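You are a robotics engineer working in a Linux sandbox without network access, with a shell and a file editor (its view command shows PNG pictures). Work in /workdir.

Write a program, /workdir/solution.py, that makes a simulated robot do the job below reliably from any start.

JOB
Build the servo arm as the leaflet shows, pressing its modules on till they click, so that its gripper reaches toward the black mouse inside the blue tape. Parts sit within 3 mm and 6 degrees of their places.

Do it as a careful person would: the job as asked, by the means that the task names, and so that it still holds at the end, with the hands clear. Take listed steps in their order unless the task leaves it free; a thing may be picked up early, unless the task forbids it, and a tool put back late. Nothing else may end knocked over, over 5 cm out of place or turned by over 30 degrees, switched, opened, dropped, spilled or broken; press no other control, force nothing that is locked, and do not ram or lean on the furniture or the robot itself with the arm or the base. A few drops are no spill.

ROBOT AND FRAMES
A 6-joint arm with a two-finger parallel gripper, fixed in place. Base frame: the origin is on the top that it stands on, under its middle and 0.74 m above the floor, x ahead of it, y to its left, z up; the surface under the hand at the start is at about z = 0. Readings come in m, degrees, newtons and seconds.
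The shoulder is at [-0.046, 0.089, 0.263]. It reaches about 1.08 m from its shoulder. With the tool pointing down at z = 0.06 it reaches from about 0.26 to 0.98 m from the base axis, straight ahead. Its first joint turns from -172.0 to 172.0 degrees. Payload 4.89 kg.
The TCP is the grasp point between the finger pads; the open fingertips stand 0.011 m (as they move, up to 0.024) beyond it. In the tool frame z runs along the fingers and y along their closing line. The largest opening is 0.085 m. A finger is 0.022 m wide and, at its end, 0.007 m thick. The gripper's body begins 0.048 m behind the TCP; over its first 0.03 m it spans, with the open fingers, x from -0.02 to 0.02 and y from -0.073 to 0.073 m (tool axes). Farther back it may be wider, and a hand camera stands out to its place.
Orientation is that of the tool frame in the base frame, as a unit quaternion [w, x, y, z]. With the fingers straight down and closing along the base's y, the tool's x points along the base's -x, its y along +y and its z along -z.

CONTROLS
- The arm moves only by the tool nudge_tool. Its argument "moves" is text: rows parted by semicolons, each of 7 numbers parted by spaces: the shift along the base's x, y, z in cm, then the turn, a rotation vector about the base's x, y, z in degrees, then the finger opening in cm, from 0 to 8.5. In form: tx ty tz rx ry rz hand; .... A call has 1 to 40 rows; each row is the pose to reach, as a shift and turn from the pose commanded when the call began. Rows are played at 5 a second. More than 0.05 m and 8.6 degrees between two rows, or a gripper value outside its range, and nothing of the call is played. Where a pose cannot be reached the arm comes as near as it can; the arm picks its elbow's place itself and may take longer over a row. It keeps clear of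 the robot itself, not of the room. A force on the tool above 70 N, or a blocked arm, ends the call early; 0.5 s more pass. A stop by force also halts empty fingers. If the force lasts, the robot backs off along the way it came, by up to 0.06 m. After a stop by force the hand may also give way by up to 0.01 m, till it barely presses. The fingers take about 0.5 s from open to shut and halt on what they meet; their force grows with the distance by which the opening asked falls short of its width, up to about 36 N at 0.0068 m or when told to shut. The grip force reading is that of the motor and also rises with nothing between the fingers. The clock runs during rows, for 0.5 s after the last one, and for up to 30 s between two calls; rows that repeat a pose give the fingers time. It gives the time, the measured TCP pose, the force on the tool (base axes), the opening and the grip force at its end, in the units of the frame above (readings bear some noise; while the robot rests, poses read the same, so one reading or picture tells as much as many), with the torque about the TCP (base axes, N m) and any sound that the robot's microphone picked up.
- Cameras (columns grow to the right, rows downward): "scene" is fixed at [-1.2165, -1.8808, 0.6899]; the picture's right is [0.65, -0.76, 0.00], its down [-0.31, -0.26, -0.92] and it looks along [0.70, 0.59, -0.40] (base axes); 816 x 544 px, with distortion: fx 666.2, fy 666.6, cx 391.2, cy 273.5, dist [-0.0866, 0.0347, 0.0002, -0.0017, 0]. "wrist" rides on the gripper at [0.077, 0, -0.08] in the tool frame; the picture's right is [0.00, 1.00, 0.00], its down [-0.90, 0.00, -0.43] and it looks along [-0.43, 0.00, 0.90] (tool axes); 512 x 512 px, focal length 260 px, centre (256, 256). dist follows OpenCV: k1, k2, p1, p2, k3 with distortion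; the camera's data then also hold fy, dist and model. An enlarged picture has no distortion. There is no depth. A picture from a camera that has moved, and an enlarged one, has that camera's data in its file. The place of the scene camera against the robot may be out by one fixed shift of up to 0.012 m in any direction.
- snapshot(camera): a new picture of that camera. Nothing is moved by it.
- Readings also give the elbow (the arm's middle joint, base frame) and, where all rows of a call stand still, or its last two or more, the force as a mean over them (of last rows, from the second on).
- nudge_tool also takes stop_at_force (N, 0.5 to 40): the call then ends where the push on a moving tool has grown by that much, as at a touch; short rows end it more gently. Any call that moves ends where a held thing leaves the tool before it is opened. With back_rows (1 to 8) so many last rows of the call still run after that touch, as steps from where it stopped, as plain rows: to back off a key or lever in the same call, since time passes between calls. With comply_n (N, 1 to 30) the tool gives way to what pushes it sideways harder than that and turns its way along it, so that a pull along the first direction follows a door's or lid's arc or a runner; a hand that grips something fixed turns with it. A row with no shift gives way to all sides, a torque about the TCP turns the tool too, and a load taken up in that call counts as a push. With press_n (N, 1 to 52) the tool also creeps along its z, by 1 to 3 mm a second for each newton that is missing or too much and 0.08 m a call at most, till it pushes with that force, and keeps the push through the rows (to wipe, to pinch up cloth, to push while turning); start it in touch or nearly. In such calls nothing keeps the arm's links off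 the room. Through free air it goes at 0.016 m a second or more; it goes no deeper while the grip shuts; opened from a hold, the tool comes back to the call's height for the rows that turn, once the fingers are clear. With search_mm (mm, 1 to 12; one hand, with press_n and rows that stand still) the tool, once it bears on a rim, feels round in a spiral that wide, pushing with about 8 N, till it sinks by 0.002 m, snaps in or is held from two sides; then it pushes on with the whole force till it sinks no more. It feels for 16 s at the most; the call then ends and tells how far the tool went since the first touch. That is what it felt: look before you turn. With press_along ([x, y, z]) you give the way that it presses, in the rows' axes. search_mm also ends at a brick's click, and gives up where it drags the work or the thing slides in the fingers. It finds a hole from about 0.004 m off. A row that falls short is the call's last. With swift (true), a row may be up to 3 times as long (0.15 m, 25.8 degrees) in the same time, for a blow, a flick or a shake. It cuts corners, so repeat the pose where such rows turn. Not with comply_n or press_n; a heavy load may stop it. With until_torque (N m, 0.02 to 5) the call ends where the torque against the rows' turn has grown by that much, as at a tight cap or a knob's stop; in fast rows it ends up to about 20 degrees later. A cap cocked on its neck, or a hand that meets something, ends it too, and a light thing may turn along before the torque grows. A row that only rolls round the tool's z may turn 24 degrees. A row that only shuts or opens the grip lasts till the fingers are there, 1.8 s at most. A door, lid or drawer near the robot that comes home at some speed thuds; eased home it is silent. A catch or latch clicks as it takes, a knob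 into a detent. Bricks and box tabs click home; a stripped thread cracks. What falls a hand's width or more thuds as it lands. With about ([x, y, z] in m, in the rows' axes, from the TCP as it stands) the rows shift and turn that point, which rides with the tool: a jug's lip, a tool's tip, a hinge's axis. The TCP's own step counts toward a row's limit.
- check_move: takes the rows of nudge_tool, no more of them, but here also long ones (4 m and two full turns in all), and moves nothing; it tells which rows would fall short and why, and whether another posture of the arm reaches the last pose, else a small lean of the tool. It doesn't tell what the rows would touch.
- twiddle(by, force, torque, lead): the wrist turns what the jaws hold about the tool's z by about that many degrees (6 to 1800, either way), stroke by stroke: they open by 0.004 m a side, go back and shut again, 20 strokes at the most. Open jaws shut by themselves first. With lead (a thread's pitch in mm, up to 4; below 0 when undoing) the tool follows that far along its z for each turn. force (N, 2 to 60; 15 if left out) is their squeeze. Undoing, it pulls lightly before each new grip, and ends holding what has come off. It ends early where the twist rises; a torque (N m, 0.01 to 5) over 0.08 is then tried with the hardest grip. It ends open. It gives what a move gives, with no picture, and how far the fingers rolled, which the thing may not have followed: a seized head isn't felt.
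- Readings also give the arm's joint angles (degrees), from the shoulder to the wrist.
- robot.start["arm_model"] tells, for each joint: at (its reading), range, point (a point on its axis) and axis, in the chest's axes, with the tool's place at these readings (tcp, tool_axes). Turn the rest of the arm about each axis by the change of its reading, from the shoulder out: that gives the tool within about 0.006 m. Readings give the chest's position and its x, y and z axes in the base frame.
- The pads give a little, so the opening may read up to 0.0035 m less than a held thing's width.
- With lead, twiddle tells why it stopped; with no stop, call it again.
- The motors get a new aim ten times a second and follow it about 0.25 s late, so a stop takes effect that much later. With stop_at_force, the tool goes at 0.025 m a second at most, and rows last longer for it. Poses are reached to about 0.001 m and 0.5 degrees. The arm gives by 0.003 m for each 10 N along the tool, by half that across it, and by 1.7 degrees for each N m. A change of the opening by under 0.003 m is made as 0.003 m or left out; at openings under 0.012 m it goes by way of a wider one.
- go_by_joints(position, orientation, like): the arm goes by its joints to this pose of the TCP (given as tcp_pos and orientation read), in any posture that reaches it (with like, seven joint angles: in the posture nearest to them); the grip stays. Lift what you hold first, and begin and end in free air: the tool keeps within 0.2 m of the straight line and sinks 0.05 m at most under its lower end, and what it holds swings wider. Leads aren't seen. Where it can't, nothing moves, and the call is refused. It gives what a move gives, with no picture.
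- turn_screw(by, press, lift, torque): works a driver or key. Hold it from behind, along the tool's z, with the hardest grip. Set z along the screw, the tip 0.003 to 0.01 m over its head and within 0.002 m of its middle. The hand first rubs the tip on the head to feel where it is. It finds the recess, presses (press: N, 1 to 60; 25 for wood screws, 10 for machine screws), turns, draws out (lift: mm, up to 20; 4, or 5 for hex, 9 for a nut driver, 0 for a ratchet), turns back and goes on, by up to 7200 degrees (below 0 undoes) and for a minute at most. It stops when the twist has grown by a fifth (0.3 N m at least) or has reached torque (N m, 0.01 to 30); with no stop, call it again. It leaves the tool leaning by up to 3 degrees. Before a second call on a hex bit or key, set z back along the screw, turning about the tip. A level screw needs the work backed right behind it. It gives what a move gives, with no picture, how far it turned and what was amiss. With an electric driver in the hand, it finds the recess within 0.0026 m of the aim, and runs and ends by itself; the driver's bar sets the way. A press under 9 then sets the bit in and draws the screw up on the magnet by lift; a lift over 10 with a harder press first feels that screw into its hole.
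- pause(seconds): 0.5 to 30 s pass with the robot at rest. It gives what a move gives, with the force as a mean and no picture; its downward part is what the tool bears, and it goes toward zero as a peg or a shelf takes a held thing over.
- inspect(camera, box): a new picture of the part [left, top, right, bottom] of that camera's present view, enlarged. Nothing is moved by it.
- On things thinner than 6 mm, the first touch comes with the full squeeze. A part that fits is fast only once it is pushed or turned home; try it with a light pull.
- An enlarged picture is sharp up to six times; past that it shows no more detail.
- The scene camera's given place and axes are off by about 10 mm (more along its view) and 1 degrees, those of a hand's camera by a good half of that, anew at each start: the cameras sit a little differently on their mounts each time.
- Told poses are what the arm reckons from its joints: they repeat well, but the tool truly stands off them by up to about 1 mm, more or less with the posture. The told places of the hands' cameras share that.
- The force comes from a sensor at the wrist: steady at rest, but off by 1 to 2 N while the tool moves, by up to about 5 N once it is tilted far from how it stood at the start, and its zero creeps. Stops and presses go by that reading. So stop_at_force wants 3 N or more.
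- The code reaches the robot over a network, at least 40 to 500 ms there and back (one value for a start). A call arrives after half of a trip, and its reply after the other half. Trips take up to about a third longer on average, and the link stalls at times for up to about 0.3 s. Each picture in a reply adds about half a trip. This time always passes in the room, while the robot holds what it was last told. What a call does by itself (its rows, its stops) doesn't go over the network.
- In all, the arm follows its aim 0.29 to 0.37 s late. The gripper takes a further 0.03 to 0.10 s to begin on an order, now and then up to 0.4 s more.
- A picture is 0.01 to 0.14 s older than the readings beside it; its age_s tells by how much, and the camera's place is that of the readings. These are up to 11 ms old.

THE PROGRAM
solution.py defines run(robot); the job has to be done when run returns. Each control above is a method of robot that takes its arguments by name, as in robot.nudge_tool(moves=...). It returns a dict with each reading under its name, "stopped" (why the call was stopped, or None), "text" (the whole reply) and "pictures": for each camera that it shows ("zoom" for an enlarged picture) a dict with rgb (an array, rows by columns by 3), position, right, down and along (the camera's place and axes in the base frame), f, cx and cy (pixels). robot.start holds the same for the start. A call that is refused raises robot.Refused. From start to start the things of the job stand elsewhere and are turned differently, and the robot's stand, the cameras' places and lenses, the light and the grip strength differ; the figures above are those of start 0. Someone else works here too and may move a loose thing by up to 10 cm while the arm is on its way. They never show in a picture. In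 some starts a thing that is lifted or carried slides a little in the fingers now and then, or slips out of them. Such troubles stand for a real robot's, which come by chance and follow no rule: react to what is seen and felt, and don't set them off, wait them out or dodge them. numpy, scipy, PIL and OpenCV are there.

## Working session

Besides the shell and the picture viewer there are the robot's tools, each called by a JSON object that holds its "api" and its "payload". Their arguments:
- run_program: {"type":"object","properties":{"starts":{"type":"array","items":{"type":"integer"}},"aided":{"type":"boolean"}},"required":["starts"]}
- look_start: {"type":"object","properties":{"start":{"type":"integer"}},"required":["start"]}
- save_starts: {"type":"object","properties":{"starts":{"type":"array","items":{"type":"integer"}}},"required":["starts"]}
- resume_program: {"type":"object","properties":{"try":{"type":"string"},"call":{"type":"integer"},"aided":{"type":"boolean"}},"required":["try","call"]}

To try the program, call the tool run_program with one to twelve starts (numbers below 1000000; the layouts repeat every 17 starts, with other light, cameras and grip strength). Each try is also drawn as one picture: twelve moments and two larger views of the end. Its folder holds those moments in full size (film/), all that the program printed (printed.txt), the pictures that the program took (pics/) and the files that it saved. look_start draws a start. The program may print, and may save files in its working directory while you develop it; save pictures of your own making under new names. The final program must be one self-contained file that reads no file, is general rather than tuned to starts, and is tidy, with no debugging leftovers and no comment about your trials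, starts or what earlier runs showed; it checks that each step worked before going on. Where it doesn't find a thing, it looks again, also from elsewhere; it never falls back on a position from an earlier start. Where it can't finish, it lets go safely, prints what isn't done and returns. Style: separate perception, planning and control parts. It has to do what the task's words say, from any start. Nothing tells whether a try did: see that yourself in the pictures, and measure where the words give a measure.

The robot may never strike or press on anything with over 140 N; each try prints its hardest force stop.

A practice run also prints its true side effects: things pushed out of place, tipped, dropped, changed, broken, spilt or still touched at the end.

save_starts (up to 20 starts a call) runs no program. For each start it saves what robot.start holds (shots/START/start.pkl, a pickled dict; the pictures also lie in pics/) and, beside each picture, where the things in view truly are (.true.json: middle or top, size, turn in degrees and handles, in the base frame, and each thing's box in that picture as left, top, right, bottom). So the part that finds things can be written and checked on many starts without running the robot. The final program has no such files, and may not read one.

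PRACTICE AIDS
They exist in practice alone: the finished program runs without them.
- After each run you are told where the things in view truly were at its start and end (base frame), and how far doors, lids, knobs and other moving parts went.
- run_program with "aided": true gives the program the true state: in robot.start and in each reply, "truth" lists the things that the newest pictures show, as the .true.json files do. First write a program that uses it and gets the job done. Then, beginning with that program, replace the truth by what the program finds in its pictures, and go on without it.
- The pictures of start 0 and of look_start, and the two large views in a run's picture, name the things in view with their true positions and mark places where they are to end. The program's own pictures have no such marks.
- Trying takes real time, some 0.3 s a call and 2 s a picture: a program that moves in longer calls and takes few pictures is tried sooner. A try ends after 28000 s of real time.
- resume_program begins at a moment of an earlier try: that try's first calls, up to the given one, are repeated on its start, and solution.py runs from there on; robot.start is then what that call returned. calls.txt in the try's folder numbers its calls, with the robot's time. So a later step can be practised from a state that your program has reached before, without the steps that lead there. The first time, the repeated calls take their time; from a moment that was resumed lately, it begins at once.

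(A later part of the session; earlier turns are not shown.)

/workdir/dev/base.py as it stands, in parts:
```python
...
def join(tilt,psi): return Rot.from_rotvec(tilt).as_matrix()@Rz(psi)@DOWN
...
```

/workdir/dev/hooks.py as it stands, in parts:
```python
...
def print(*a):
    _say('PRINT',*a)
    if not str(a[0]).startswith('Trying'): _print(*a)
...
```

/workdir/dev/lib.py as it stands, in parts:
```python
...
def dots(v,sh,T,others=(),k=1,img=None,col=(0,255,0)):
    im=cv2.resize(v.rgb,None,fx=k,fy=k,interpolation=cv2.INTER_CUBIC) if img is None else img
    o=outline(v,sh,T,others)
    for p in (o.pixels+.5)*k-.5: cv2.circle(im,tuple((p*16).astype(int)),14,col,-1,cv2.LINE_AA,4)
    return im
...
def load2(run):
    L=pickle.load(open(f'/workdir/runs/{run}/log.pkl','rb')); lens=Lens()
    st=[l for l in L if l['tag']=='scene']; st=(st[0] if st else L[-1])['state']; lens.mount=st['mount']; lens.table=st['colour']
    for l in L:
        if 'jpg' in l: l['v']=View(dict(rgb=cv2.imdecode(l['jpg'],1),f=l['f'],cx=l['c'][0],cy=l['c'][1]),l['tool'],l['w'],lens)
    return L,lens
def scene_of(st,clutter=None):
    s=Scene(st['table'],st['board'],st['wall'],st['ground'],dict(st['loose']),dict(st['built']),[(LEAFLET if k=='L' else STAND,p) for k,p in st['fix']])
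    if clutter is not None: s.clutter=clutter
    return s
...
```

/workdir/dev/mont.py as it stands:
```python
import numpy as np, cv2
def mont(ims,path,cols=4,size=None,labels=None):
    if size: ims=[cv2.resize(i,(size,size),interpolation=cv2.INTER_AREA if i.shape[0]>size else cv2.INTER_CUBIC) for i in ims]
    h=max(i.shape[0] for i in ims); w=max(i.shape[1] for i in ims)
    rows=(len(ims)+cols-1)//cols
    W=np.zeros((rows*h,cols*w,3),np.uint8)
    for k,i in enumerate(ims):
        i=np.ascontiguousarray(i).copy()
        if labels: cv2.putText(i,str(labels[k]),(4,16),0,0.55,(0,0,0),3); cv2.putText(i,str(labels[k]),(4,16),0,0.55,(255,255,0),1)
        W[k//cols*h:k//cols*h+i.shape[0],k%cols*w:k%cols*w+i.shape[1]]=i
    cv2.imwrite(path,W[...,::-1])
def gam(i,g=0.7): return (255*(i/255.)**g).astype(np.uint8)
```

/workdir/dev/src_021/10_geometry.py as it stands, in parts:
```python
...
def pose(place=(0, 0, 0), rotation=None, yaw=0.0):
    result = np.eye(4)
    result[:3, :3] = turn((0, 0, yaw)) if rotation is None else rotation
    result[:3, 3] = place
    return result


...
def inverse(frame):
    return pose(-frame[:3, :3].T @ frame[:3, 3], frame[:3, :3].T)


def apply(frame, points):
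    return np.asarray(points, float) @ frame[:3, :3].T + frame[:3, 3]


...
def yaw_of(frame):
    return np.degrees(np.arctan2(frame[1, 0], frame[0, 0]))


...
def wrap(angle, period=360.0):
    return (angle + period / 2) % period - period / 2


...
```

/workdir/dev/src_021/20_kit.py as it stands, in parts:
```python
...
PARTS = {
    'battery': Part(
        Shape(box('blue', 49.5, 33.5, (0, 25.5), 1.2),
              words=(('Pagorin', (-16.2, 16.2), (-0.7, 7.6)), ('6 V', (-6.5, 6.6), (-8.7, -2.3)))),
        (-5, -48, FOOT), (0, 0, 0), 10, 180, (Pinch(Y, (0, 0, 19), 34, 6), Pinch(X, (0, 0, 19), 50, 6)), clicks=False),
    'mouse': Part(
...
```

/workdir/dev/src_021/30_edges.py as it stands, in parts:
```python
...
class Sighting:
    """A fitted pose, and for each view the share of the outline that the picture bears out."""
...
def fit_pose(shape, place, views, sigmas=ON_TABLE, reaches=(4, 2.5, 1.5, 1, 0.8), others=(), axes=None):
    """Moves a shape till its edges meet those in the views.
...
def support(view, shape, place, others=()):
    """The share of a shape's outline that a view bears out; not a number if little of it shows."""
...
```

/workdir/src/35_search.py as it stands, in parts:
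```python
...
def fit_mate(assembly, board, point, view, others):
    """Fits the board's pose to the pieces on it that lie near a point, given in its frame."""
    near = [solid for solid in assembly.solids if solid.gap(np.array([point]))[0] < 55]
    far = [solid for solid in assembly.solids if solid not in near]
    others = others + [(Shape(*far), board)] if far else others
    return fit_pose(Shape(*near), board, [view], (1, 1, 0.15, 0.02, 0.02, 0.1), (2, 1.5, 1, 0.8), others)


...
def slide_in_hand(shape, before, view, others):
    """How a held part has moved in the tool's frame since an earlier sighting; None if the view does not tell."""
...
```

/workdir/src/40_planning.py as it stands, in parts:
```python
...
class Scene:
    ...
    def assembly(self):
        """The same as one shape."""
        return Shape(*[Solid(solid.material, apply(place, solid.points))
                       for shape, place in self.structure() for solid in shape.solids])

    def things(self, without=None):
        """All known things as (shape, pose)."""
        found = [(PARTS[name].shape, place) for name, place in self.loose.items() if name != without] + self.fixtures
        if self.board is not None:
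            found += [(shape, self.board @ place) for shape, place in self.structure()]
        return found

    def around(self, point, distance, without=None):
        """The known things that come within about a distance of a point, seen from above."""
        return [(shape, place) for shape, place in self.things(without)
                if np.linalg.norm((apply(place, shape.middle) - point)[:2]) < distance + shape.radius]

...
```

```bash
cd /workdir && sed -n '/advance base servo/,/advance forearm/p' runs/023_start12/log.txt | cut -c1-215 | grep -v -E "seek|study|examine|find_again|recover" | head -90
```

```text
[207 325s] advance base servo
[218 340s]    fit_mate [0.98] [-0.08  0.03  0.1 ] [-0.   -0.    0.02] (0.1s)
[220 344s]       {'stop_at_force': 5} h 20.3 [-0.2  -0.25] F [-1.   0.6  0.2] Tz 0.04 w 19.9 ['stopped in row 8: touch']
[221 346s]       {'press_n': 10} h 8.1 [-0.1  -0.15] F [-0.3  0.6  0.5] Tz 0.03 w 19.9 []
[222 348s]       {'press_n': 12} h 1.0 [0.1  0.15] F [-4.3 -0.1 14.1] Tz 0.04 w 19.9 []
[223 349s]       {'press_n': 18} h 0.9 [0.1  0.25] F [-5.4 -0.7 16.4] Tz 0.05 w 19.9 []
[224 351s]       {'press_n': 22} h -0.1 [-0.1   0.45] F [-7.6 -1.  21.3] Tz 0.04 w 19.9 ['heard: snap']
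[232 363s] advance turntable
[243 380s]    slide_in_hand [-0.2  -0.03  4.7 ] [ 0.01 -0.23  0.02] (2.1s)
[243 380s]    fit_mate [0.88] [0.2  0.12 0.06] [ 0.   -0.   -0.01] (0.1s)
[245 387s]       {'stop_at_force': 5} h 6.4 [0.15 0.32] F [-0.4  0.7  1.7] Tz 0.03 w 55.7 ['stopped in row 10: touch']
[246 388s]       {'press_n': 10} h 6.3 [0.15 0.42] F [-3.3 -0.3  9.9] Tz 0.05 w 55.7 []
[247 391s]       {'press_n': 10, 'search_mm': 3} h 0.4 [-0.25  0.12] F [0.5 0.2 2.7] Tz 0.05 w 55.7 ['the tool went since the first touch: [-0.0003, 0.0, -0.0059]', 'stopped in row 5: it sank and bears again, or is 
[248 393s]       {'press_n': 12} h 0.2 [-0.15  0.22] F [-2.6 -0.7 11.5] Tz 0.05 w 55.7 []
[249 395s]       {'press_n': 18} h 0.1 [-0.15  0.22] F [-4.8 -1.6 16.3] Tz 0.05 w 55.7 []
[250 397s]       {'press_n': 22} h -0.8 [-0.15  0.22] F [-5.3 -1.9 19.2] Tz 0.06 w 55.7 ['heard: snap']
[258 408s] advance shoulder servo
[258 408s]    plan_remedy shoulder servo w 42 lean 0/0 tip 0 room 9.0 from [938. 273.  24.] tilt 0 up [0. 0. 1.] to [895. 149.  24.] tilt 0 up [0. 0. 1.] (0.8s)
[266 423s] put_down
[270 430s]       {'stop_at_force': 4}  [895.  155.2  35.6] F [-0.3  0.2  1.5] Tz 0.04 w 42.0 ['stopped in row 16: touch']
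[273 433s] advance shoulder servo
[284 449s]    slide_in_hand [ 0.32 -0.01  3.44] [-0.01  4.16  0.03] (0.2s)
[284 449s]    fit_mate [1.] [-0.06  0.2   0.04] [-0.    0.   -0.05] (0.2s)
[286 453s]       {'stop_at_force': 5} h 8.3 [-0.44  0.36] F [-0.3 -0.1  0.9] Tz 0.01 w 42.0 ['stopped in row 9: touch']
[287 455s]       {'press_n': 10} h 8.3 [-0.44  0.36] F [-2.3 -0.7  8.9] Tz -0.03 w 42.0 []
[288 468s]       {'press_n': 10, 'search_mm': 3} h -0.0 [0.36 0.36] F [0.5 0.1 1.8] Tz -0.03 w 42.0 ['the tool went since the first touch: [0.0005, 0.0001, -0.0085]', 'heard: snap', 'stopped in row 5: it sank and be
[290 471s] advance upper arm link
[290 471s]    plan_remedy elbow servo w 42 lean 22/23 tip 0 room 9.0 from [939. 389.  24.] tilt 0 up [-0.  0.  1.] to [895. 149.  24.] tilt 0 up [0. 0. 1.] (0.7s)
[293 475s]    TRUTH moved elbow servo [0.94, 0.389, 0.024] -> [1.0, 0.317, 0.024] -38.0 0
[302 484s]    plan_remedy elbow servo w 45 lean 22/23 tip 0 room 9.0 from [999. 317.  24.] tilt 0 up [ 0. -0.  1.] to [895. 149.  24.] tilt 0 up [0. 0. 1.] (0.2s)
[310 500s] put_down
[314 507s]       {'stop_at_force': 4}  [892.  147.8  28.7] F [-0.3  0.1  1. ] Tz 0.04 w 45.2 ['stopped in row 17: touch']
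[317 510s]    plan_remedy forearm w 12 lean 0/0 tip 0 room 9.0 from [775. 417.  12.] tilt 0 up [-0. -0.  1.] to [775. 410.  13.] tilt 0 up [0. 0. 1.] (1.5s)
[325 526s] SLIP forearm [783.  416.5  54.7]
[325 526s] PRINT Trying again: the part slipped out of the fingers.
[330 533s]    TRUTH moved forearm [0.775, 0.417, 0.013] -> [0.777, 0.422, 0.013] -6.0 0
[336 539s] review
[348 572s] advance upper arm link
[348 572s]    plan_remedy counterweight w 28 lean 0/0 tip 0 room 9.0 from [879. 324.   8.] tilt 0 up [-0.  0.  1.] to [755. 110.   8.] tilt 0 up [0. 0. 1.] (0.4s)
[356 587s] put_down
[360 595s]       {'stop_at_force': 4}  [752.3 105.6  28.8] F [-0.2  0.2  1.7] Tz 0.02 w 27.9 ['stopped in row 16: touch']
[363 598s]    plan_remedy forearm w 12 lean 0/0 tip 0 room 9.0 from [777. 422.  13.] tilt 0 up [-0.  0.  1.] to [855. 410.  13.] tilt 0 up [0. 0. 1.] (0.1s)
[371 611s] put_down
[375 617s]       {'stop_at_force': 4}  [861.8 405.8  29.2] F [0.8 0.  1.6] Tz 0.03 w 11.6 ['stopped in row 16: touch']
[398 661s]    fit_mate [0.73] [0.1  0.55 0.01] [-0.    0.   -0.01] (0.2s)
[400 665s]       {'stop_at_force': 5} h 8.4 [-0.13 -0.13] F [-1.3  0.1  0.5] Tz 0.03 w 31.9 ['stopped in row 8: touch']
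[401 667s]       {'press_n': 10} h 8.2 [-0.03  0.07] F [-3.3 -0.3 10.6] Tz -0.03 w 31.9 []
[402 684s]       {'press_n': 10, 'search_mm': 3} h 0.6 [-5.33 -1.23] F [-1.8 -0.6  8.2] Tz -0.17 w 31.9 ['the tool went since the first touch: [-0.0052, -0.0012, -0.0078]']
[403 686s]       {'press_n': 12} h 0.5 [-5.23 -1.13] F [-3.2 -0.4 11.7] Tz 0.15 w 31.9 []
[404 688s]       {'press_n': 18} h 0.4 [-5.03 -1.13] F [-4.6 -0.8 17.7] Tz 0.13 w 31.9 []
[405 690s]       {'press_n': 22} h 0.4 [-4.53 -0.73] F [-5.1 -0.7 21.5] Tz 0.1 w 31.9 []
[406 691s]       {'press_n': 26} h -0.9 [-3.23 -0.93] F [-0.2  0.8 24.1] Tz 0.04 w 31.9 ['heard: snap']
[415 705s] advance elbow servo
[425 719s] SLIP elbow servo [886.2 162.4 257.9]
[425 719s] PRINT Trying again: the part slipped out of the fingers.
[430 729s]    TRUTH moved elbow servo [0.895, 0.149, 0.024] -> [1.06, 0.244, 0.024] -62.0 0
[448 750s] review
[460 768s] advance elbow servo
[460 768s]    plan_remedy elbow servo w 41 lean 30/30 tip 0 room 9.0 from [1060.  244.   24.] tilt 0 up [-0. -0.  1.] to [895. 169.  24.] tilt 0 up [0. 0. 1.] (0.1s)
[468 782s] put_down
[472 788s]       {'stop_at_force': 4}  [893.4 165.7  44.8] F [ 0.  -0.5  0.6] Tz 0.08 w 40.9 ['stopped in row 17: touch']
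[475 792s] advance elbow servo
[486 809s]    fit_mate [0.9] [-0.19  0.2  -0.01] [ 0.   -0.   -0.01] (0.1s)
[488 814s]       {'stop_at_force': 5} h 8.5 [-0.33 -0.06] F [-0.2  0.5  2.1] Tz 0.01 w 42.0 ['stopped in row 9: touch']
[489 816s]       {'press_n': 10} h 8.4 [-0.03 -0.06] F [-1.1  0.3  9.5] Tz -0.03 w 42.0 []
[490 833s]       {'press_n': 10, 'search_mm': 3} h 8.5 [-1.13 -2.16] F [1.9 7.1 8.6] Tz -0.02 w 42.0 ['the tool went since the first touch: [-0.0014, -0.0021, 0.0002]']
[498 842s]    fit_mate [0.89] [-0.6  0.3 -0. ] [ 0.   -0.   -0.01] (0.1s)
[500 847s]       {'stop_at_force': 5} h 8.4 [0.09 0.14] F [ 0.  -0.4  1.8] Tz 0.0 w 42.0 ['stopped in row 9: touch']
[501 848s]       {'press_n': 10} h 8.4 [0.29 0.14] F [-1.3 -0.6  9.1] Tz -0.05 w 42.0 []
[502 865s]       {'press_n': 10, 'search_mm': 3} h 8.1 [1.39 1.04] F [-5.2 -2.5 10.4] Tz -0.04 w 42.0 ['the tool went since the first touch: [0.0011, 0.0009, 0.0]']
[507 870s]    fit_mate [0.88] [-0.34  0.33 -0.  ] [ 0.   -0.   -0.01] (0.1s)
[509 875s]       {'stop_at_force': 5} h 8.4 [0.02 0.1 ] F [ 0.4 -0.1  1.8] Tz 0.01 w 42.0 ['stopped in row 9: touch']
[510 877s]       {'press_n': 10} h 8.3 [0.32 0.1 ] F [-0.4 -0.4  9.3] Tz -0.05 w 42.0 []
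[511 894s]       {'press_n': 10, 'search_mm': 3} h 8.3 [ 0.42 -1.3 ] F [-0.1  5.   9. ] Tz -0.28 w 42.0 ['the tool went since the first touch: [0.0, -0.0014, 0.0]']
[513 897s] PRINT Trying again: the elbow servo does not go on.
[515 900s] set_aside
[518 908s]       {'stop_at_force': 4} h 0.0 [ 0.53 -0.33] F [0.8 0.3 1.7] Tz 0.03 w 42.0 ['stopped in row 21: touch']
[541 937s] advance elbow servo
[552 964s]    fit_mate [0.94] [ 0.03  0.56 -0.  ] [ 0.   -0.   -0.01] (0.1s)
[554 968s]       {'stop_at_force': 5} h 8.2 [0.42 0.17] F [ 0.7 -0.3  1.8] Tz 0.02 w 42.0 ['stopped in row 10: touch']
[555 970s]       {'press_n': 10} h 8.2 [0.82 0.27] F [-0.3 -0.2  9.2] Tz -0.03 w 42.0 []
[556 987s]       {'press_n': 10, 'search_mm': 3} h 8.0 [2.02 1.17] F [-4.2 -3.8  8.5] Tz -0.04 w 42.0 ['the tool went since the first touch: [0.0013, 0.0011, 0.0]']
[564 996s]    fit_mate [0.91] [0.61 0.56 0.  ] [ 0.   -0.   -0.01] (0.1s)
[566 1001s]       {'stop_at_force': 5} h 8.2 [-0.06 -0.23] F [ 0.7 -0.2  1.6] Tz -0.01 w 42.0 ['stopped in row 9: touch']
[567 1003s]       {'press_n': 10} h 8.1 [ 0.34 -0.23] F [-0.1 -0.3  9.3] Tz -0.05 w 42.0 []
[568 1020s]       {'press_n': 10, 'search_mm': 3} h 7.9 [-0.06  1.57] F [ 2.7 -5.9  7.6] Tz -0.03 w 42.0 ['the tool went since the first touch: [-0.0005, 0.0017, -0.0002]']
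[574 1026s]    fit_mate [0.95] [0.81 0.27 0.  ] [ 0.   -0.   -0.01] (0.1s)
[576 1030s]       {'stop_at_force': 5} h 8.1 [ 0.34 -0.34] F [ 0.7 -0.5  1.6] Tz 0.0 w 42.0 ['stopped in row 9: touch']
[577 1032s]       {'press_n': 10} h 8.0 [ 0.34 -0.34] F [ 0.  -0.8 10.5] Tz -0.05 w 42.0 []
[578 1049s]       {'press_n': 10, 'search_mm': 3} h 7.9 [1.54 0.56] F [-5.  -2.8 10. ] Tz -0.12 w 42.0 ['the tool went since the first touch: [0.0013, 0.0009, 0.0]']
```

```bash
cd /workdir && sed -n '/advance wrist servo/,/advance camera/p' runs/022_start4/log.txt | cut -c1-230 | head -50; sed -n '/advance mouse/,/advance stop/p' runs/023_start16/log.txt | cut -c1-200 | grep -v -E "seek|study|find_again|recover|PRINT"
```

```text
[420 772s] advance wrist servo
[423 775s]    examine wrist servo 0.96 [-0.07 -0.12  0.02] [-0.   -0.01 -0.25] (0.3s)
[431 788s]    slide_in_hand [-0.93  0.18  2.28] [-0.02 -4.6   0.01] (0.2s)
[431 788s]    fit_mate [0.77] [-0.12 -0.12  0.01] [-0. -0. -0.] (0.1s)
[433 792s] PRINT Trying again: the arm fell short of its aim.
[433 792s] recover
[436 796s] set_aside
[439 805s]       {'stop_at_force': 4} h -5.9 [0.22 0.07] F [ 0.9 -1.3  1.7] Tz 0.02 w 28.0 ['stopped in row 23: touch']
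[441 809s] find_again wrist servo
[450 819s]    seek wrist servo 0.88 [435. -65.  32.] tilt 0 up [ 0. -0.  1.] TRUE [433. -66.  33.] tilt 0 (3.0s)
[450 819s] advance wrist servo
[453 827s]    examine wrist servo 0.93 [-0.27  0.22  0.03] [-0.   -0.01 -0.19] (0.3s)
[461 840s]    fit_mate [0.8] [-0.13 -0.13  0.01] [-0. -0. -0.] (0.1s)
[463 845s]       {'stop_at_force': 5} h 0.3 [0.07 0.24] F [ 0.1 -0.4  1.9] Tz 0.03 w 28.0 ['stopped in row 13: touch']
[464 847s]       {'press_n': 12} h -0.5 [-0.33  0.74] F [-2.3  1.5 10.8] Tz 0.02 w 28.0 []
[465 849s]       {'press_n': 18} h -1.0 [-0.33  0.94] F [-4.3  2.9 17. ] Tz 0.01 w 28.0 []
[466 851s]       {'press_n': 22} h -1.6 [-0.23  0.64] F [-6.8  4.7 20.3] Tz -0.02 w 28.0 ['heard: snap']
[470 857s] advance gripper
[473 862s]    examine gripper 0.91 [-0.61  0.24  0.08] [ 0.01 -0.   -0.2 ] (0.2s)
[481 875s]    slide_in_hand [-0.09 -0.01  2.5 ] [ 0.01 -0.95  0.02] (0.1s)
[481 875s]    fit_mate [0.89] [-0.33  0.15  0.01] [ 0.  0. -0.] (0.1s)
[483 880s]       {'stop_at_force': 5} h 10.0 [0.06 0.66] F [0.6 0.  2. ] Tz 0.04 w 22.7 ['stopped in row 7: touch']
[484 882s]       {'press_n': 10} h 8.7 [-0.24  0.86] F [-0.5  1.5  8.6] Tz 0.04 w 22.7 []
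[485 885s]       {'press_n': 10, 'search_mm': 3} h 1.6 [-1.74  2.26] F [ 1.3 -0.2  4.3] Tz 0.02 w 22.7 ['the tool went since the first touch: [-0.0015, 0.0016, -0.0073]', 'stopped in row 5: it sank and bears again, or is held from
[486 887s]       {'press_n': 12} h 0.6 [-1.84  2.36] F [-1.3  1.4 10.9] Tz 0.04 w 22.7 []
[487 889s]       {'press_n': 18} h -1.1 [-2.14  3.16] F [-2.5  2.9 17.2] Tz 0.05 w 22.7 []
[488 891s]       {'press_n': 22} h -2.0 [-2.24  3.26] F [-5.7  5.  21.8] Tz -0.02 w 22.7 ['heard: snap']
[492 897s] advance camera
[94 157s] advance mouse
[97 160s]    TRUTH moved mouse [0.355, 0.271, 0.016] -> [0.292, 0.269, 0.016] -60.0 0
[97 160s]    examine mouse 0.35 [-22.55 -20.82  -0.01] [  -0.     -0.   -159.85] (0.3s)
[106 169s]    plan_remedy mouse w 46 lean 8/8 tip 0 room 4.0 from [292. 270.  16.] tilt 0 up [0. 0. 1.] to [344. 281.  16.] tilt 0 up [0. 0. 1.] (1.2s)
[109 179s]    examine mouse 0.93 [ 0.13 -0.42  0.12] [-0.  0. -0.] (0.3s)
[114 186s] SLIP mouse [289.3 273.5  63.9]
[125 200s] review
[131 210s]    examine battery 1.16 [ 0.04 -0.11  0.17] [ 0.   -0.   -0.25] (0.2s)
[131 210s] advance mouse
[131 210s]    plan_remedy mouse w 46 lean 8/8 tip 0 room 4.4 from [293. 269.  16.] tilt 0 up [ 0. -0.  1.] to [344. 281.  16.] tilt 0 up [0. 0. 1.] (0.6s)
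[134 215s]    examine mouse 0.93 [-0.53 -0.22  0.12] [-0.    0.    0.09] (0.3s)
[139 222s] SLIP mouse [289.7 273.2  63.3]
[150 236s] review
[156 246s]    examine battery 1.12 [ 0.1  -0.19  0.05] [-0.    0.   -0.27] (0.2s)
[156 246s] advance mouse
[156 246s]    plan_remedy mouse w 46 lean 8/8 tip 0 room 4.0 from [293. 268.  16.] tilt 0 up [ 0. -0.  1.] to [344. 281.  16.] tilt 0 up [0. 0. 1.] (0.9s)
[159 251s]    examine mouse 0.93 [-0.53 -0.07  0.08] [-0.    0.    0.17] (0.3s)
[162 257s]       width 44.5 46.4
[164 258s] SLIP mouse [290.  271.9  63.9]
[175 272s] review
[181 282s]    examine battery 1.17 [ 0.09 -0.06  0.25] [ 0.   -0.   -0.32] (0.2s)
[181 282s] advance mouse
[184 286s]    examine mouse 0.90 [-0.48 -0.02  0.34] [0.  0.  0.1] (0.2s)
[192 297s]    slide_in_hand [ 0.13 -0.07 -0.44] [0.01 1.62 0.05] (0.0s)
[192 297s]    fit_mate [0.99] [ 0.16 -0.55  0.16] [ 0.    0.   -0.02] (0.1s)
[194 300s]       {'stop_at_force': 5} h 1.3 [0.64 0.29] F [0.1 0.1 0. ] Tz -0.01 w 50.7 ['stopped in row 7: touch']
[197 304s]    examine mouse 0.88 [ 0.27 -0.66  0.23] [0.   0.   0.07] (0.2s)
[197 304s] advance stop button
```

```bash
cd /workdir && cat > dev/t21.py <<'E'
exec(open('/workdir/dev/lib.py').read())
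L,lens=load2('023_start12')
last=None; ims=[]
for l in L:
    if 'v' in l and l['call']>230:
        r=[(n[:5],l['truth'][n]['yaw'],l['truth'][n].get('tilt'),l['truth'][n]['centre'][:2]) for n in ('turntable','shoulder servo','upper arm link') if n in l['state']['built'] or n==l['name'] and l['tag']=='bring']
        if r!=last: print(l['call'],l['tag'],l['name'],r); last=r
        if l['call'] in (394,395,396,397,398,486) and l['tag'] in('grip','bring') or l['tag']=='grip' and 388<l['call']<398:
            v=l['v']; n=l['name']; im=gam(v.rgb)
            if l['state']['load']:
                sc=scene_of(l['state']); im=dots(v,PARTS[n].shape,v.tool@l['state']['load'][2],sc.things(),img=im); im=dots(v,sc.assembly(),sc.board,[(PARTS[n].shape,v.tool@l['state']['load'][2])],img=im,col=(255,0,0))
            ims.append(cv2.resize(im,(640,640)))
cv2.imwrite('pics/b.png',np.hstack(ims)[...,::-1])
E
python dev/t21.py; sed -n 430,436p runs/022_start4/calls.txt; ls runs/022_start4
```

```text
235 check turntable []
243 bring turntable [('turnt', -3.0, 0, [0.73, 0.305])]
269 bring shoulder servo [('turnt', -3.0, 0, [0.73, 0.305]), ('shoul', -90.0, 0, [0.895, 0.149])]
273 check shoulder servo [('turnt', -3.0, 0, [0.73, 0.305])]
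284 bring shoulder servo [('turnt', -3.0, 0, [0.73, 0.305]), ('shoul', 0.0, 4, [0.737, 0.305])]
293 check elbow servo [('turnt', -3.0, 0, [0.73, 0.305]), ('shoul', -4.0, 0, [0.738, 0.305])]
398 bring upper arm link [('turnt', -3.0, 0, [0.73, 0.305]), ('shoul', -4.0, 0, [0.738, 0.305]), ('upper', 0.0, 1, [0.73, 0.304])]
418 check elbow servo [('turnt', -3.0, 0, [0.73, 0.304]), ('shoul', -4.0, 0, [0.737, 0.304]), ('upper', -4.0, 0, [0.73, 0.304])]
498 bring elbow servo [('turnt', -3.0, 0, [0.729, 0.305]), ('shoul', -4.0, 0, [0.737, 0.304]), ('upper', -4.0, 0, [0.729, 0.305])]
507 bring elbow servo [('turnt', -3.0, 0, [0.73, 0.305]), ('shoul', -4.0, 0, [0.737, 0.304]), ('upper', -4.0, 0, [0.73, 0.305])]
523 look_round elbow servo [('turnt', -3.0, 0, [0.73, 0.305]), ('shoul', -4.0, 0, [0.738, 0.304]), ('upper', -4.0, 0, [0.73, 0.305])]
564 bring elbow servo [('turnt', -3.0, 0, [0.731, 0.305]), ('shoul', -4.0, 0, [0.738, 0.304]), ('upper', -4.0, 0, [0.731, 0.305])]
590 look_round elbow servo [('turnt', -4.0, 0, [0.731, 0.304]), ('shoul', -4.0, 0, [0.739, 0.304]), ('upper', -4.0, 0, [0.731, 0.304])]
630 bring elbow servo [('turnt', -3.0, 0, [0.731, 0.305]), ('shoul', -4.0, 0, [0.739, 0.304]), ('upper', -4.0, 0, [0.731, 0.305])]
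640 bring elbow servo [('turnt', -3.0, 0, [0.731, 0.305]), ('shoul', -4.0, 0, [0.738, 0.305]), ('upper', -4.0, 0, [0.731, 0.305])]
660 check forearm [('turnt', -3.0, 0, [0.729, 0.306]), ('shoul', -3.0, 0, [0.736, 0.306]), ('upper', -3.0, 0, [0.729, 0.306])]
768 check gripper [('turnt', -3.0, 0, [0.729, 0.306]), ('shoul', -3.0, 0, [0.736, 0.306]), ('upper', -3.0, 0, [0.728, 0.306])]
815 look_round battery [('turnt', -3.0, 0, [0.729, 0.306]), ('shoul', -4.0, 0, [0.737, 0.306]), ('upper', -4.0, 0, [0.729, 0.306])]
430 787.6 s nudge_tool
431 787.8 s inspect
432 790.0 s nudge_tool
433 791.5 s nudge_tool
434 792.7 s nudge_tool
435 794.2 s nudge_tool
436 796.0 s nudge_tool
calls.txt
film
film.png
log.pkl
log.txt
pics
printed.txt
solution.py
```

View /workdir/pics/b.png

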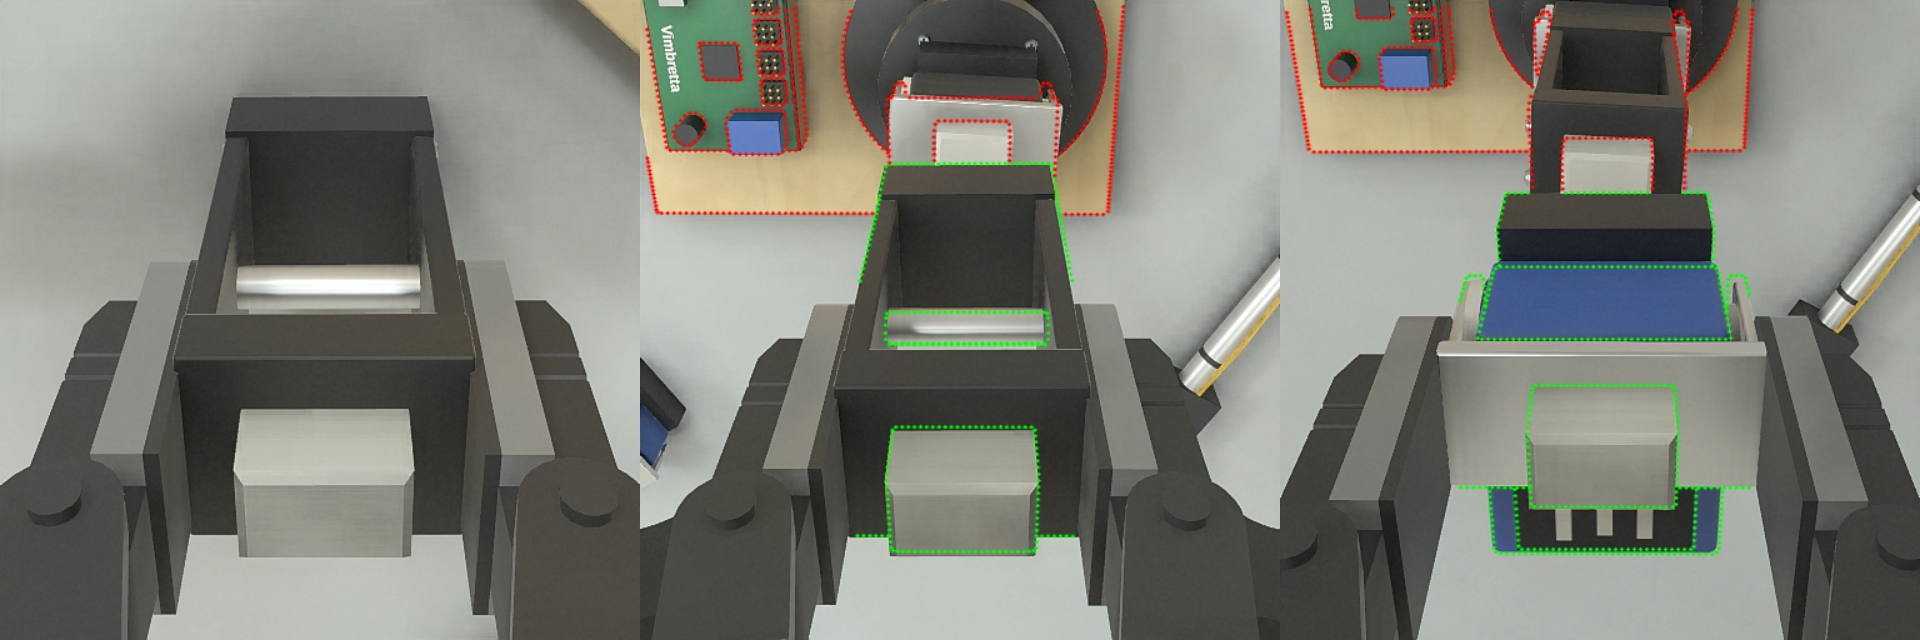

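```bash
cd /workdir && cat > dev/t22.py <<'E'
exec(open('/workdir/dev/lib.py').read())
import os
PAR={'turntable':'base servo','shoulder servo':'turntable','upper arm link':'shoulder servo','elbow servo':'upper arm link','forearm':'elbow servo','counterweight':'forearm','wrist servo':'forearm','gripper':'wrist servo','camera':'wrist servo'}
for run in sorted(os.path.basename(d) for d in glob.glob('/workdir/runs/02[23]_*')):
    L,lens=load2(run); out=[]; seen=set()
    for l in L:
        if 'v' in l and l['tag']=='bring' and l['up']=='aim_at' and l['name'] in PAR and l['name'] not in seen:
            n=l['name']; seen.add(n); v=l['v']; sc=scene_of(l['state']); p=PAR[n]; sh=PARTS[n].shape
            hold=l['state']['load'][2]; f=Sighting(l['state']['in_hand'][0],l['state']['in_hand'][1])
            sl=slide_in_hand(sh,f,v,sc.around(v.tool[:3,3],150)); hold=(np.eye(4) if sl is None else sl)@hold; P=v.tool@hold
            if n=='turntable':
                r=fit_pose(sh,P,[v],(0.5,0.5,0.5,0.01,0.01,8),(2,1.5,1,0.8),sc.things(),P[:3,:3])
                out.append(f"spin {wrap(yaw_of(P)-yaw_of(sc.board),180):.1f}>{wrap(yaw_of(r.place)-yaw_of(sc.board),180):.1f} T{wrap(l['truth'][n]['yaw']-round(yaw_of(sc.board)/45)*45,180):.0f} |")
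            Q=sc.board@sc.built[p]; oth=[(s,q) for s,q in sc.things() if s is not PARTS[p].shape]+[(sh,P)]
            r=fit_pose(PARTS[p].shape,Q,[v],(1,1,0.15,0.02,0.02,2),(2.5,2,1.5,1,0.8),oth)
            m=apply(sc.board@pose(PARTS[n].seat),PARTS[n].mate)
            r0=fit_mate(sc.assembly(),sc.board,apply(pose(PARTS[n].seat),PARTS[n].mate),v,[(sh,P)])
            d=apply(r.place@inverse(Q),m)-apply(r0.place@inverse(sc.board),m)
            out.append(f"{wrap(yaw_of(r.place)-yaw_of(Q)):.1f}/{wrap(l['truth'][p]['yaw']-round(yaw_of(sc.board)/45)*45,180):.0f} d{np.hypot(*d[:2]):.1f} s{r.support[0]:.1f},")
    print(run[4:],' '.join(out))
E
python dev/t22.py
```

```text
start2 spin -0.3>0.1 T0 | -0.1/0 d0.6 s0.8, 0.4/1 d0.3 s1.0, 0.2/0 d0.0 s0.9, 0.2/0 d0.0 s1.0, 0.3/0 d0.0 s0.8, -0.1/0 d0.1 s1.0, 0.2/0 d2.0 s0.9, -0.1/0 d0.0 s1.0, -0.1/0 d0.0 s1.0,
start3 spin -0.1>0.0 T0 | -0.2/0 d0.7 s1.0, -0.2/0 d0.2 s1.0, -0.3/0 d0.0 s0.9, 0.2/0 d0.0 s1.0, -0.0/0 d0.0 s0.8, -0.1/0 d0.1 s1.0, -0.1/0 d0.0 s1.0, 0.1/0 d0.0 s0.9, 0.2/0 d0.0 s1.0,
start4 spin 0.2>-0.1 T0 | -0.1/0 d0.5 s0.9, -0.2/0 d0.1 s1.0, -0.2/0 d0.0 s0.9, -0.3/0 d0.0 s1.0, 0.2/0 d0.0 s0.8, -0.1/0 d0.1 s1.0, -0.1/0 d1.9 s1.0, -0.1/0 d0.0 s0.9, -0.2/0 d0.0 s1.0,
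start6 spin 0.1>0.1 T0 | 0.1/0 d0.6 s0.9, 0.3/0 d0.1 s1.0, 0.4/0 d0.0 s0.9, -0.1/0 d0.0 s1.0, 0.7/0 d0.1 s0.8, 0.1/0 d0.1 s0.9, 0.3/0 d0.3 s0.9, 0.3/0 d0.0 s1.0, 0.4/0 d0.0 s1.0,
start7 spin 0.1>-0.2 T0 | -0.4/0 d0.7 s0.9, -0.0/0 d0.1 s1.0, 0.4/0 d0.0 s0.8, 0.3/0 d0.0 s1.0, 1.0/0 d0.1 s0.7, -0.0/0 d0.1 s1.0, -0.0/0 d2.2 s1.0, -0.4/0 d0.1 s1.0, -0.3/0 d0.0 s1.0,
start8 spin 0.0>-0.3 T-1 | -0.0/0 d0.7 s0.8, -0.4/-1 d0.1 s1.0, -0.4/0 d0.0 s0.9, -0.1/0 d0.0 s1.0, 0.2/0 d0.0 s0.7, -0.0/0 d0.1 s1.0, -0.1/0 d1.9 s1.0, -0.1/0 d0.0 s1.0, -0.1/0 d0.0 s1.0,
start11 spin -0.4>-0.2 T0 | 0.2/0 d0.4 s1.0, 0.2/0 d0.2 s1.0, 0.6/0 d0.1 s0.9,
start12 spin 0.3>-2.6 T-3 | 0.0/0 d0.6 s0.8, -2.1/-3 d0.1 s1.0, -3.3/-4 d0.1 s0.9, -3.2/-4 d0.4 s1.0, -1.7/-2 d0.1 s0.8, -0.0/0 d0.1 s1.0, -0.1/0 d0.3 s1.0, -0.4/0 d2.2 s0.9, -0.4/0 d0.0 s0.6,
start13 spin 0.3>0.3 T0 | -0.1/0 d0.6 s1.0, 0.2/0 d0.0 s1.0, -1.0/0 d0.0 s0.9, 0.2/0 d0.0 s1.0, 0.3/0 d0.1 s0.8, 0.1/0 d0.0 s1.0, 0.0/0 d2.1 s1.0, -0.1/0 d0.4 s1.0, -0.0/0 d0.0 s1.0,
start14 spin 0.1>0.2 T0 | -0.0/0 d0.8 s1.0, 0.4/0 d0.2 s1.0, 0.9/0 d0.1 s0.8, 0.3/0 d0.0 s1.0, -0.4/0 d0.1 s0.7, 0.2/0 d0.1 s1.0, 0.1/0 d1.9 s1.0, -0.0/0 d0.0 s0.9, -0.1/0 d0.0 s1.0,
start15 spin -0.0>-0.0 T0 | -0.1/0 d0.6 s1.0, 0.1/0 d0.1 s1.0, -0.2/0 d0.0 s0.9, 0.0/0 d0.0 s1.0, -0.3/0 d0.1 s0.8, 0.1/0 d0.1 s1.0, 0.1/0 d1.5 s1.0, 0.2/0 d0.0 s0.9, 0.3/0 d0.0 s1.0,
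start16 spin -0.1>-0.0 T0 | -0.0/0 d0.2 s1.0, -0.0/0 d0.1 s1.0, 0.1/0 d0.0 s0.9, 0.2/0 d0.0 s1.0, 0.4/0 d0.1 s0.8, 0.2/0 d0.1 s1.0, 0.2/0 d0.6 s1.0, 0.2/0 d0.0 s0.9, -0.1/0 d0.0 s1.0,
start9 spin 0.2>0.3 T0 | -0.1/0 d0.5 s0.9, 0.2/0 d0.2 s1.0, 0.1/0 d0.0 s0.8, -0.4/0 d0.0 s1.0, 0.7/0 d0.1 s0.7, 0.2/0 d0.2 s1.0, 0.2/0 d1.8 s0.9, -0.2/0 d0.0 s0.9, -0.4/0 d0.0 s1.0,
```

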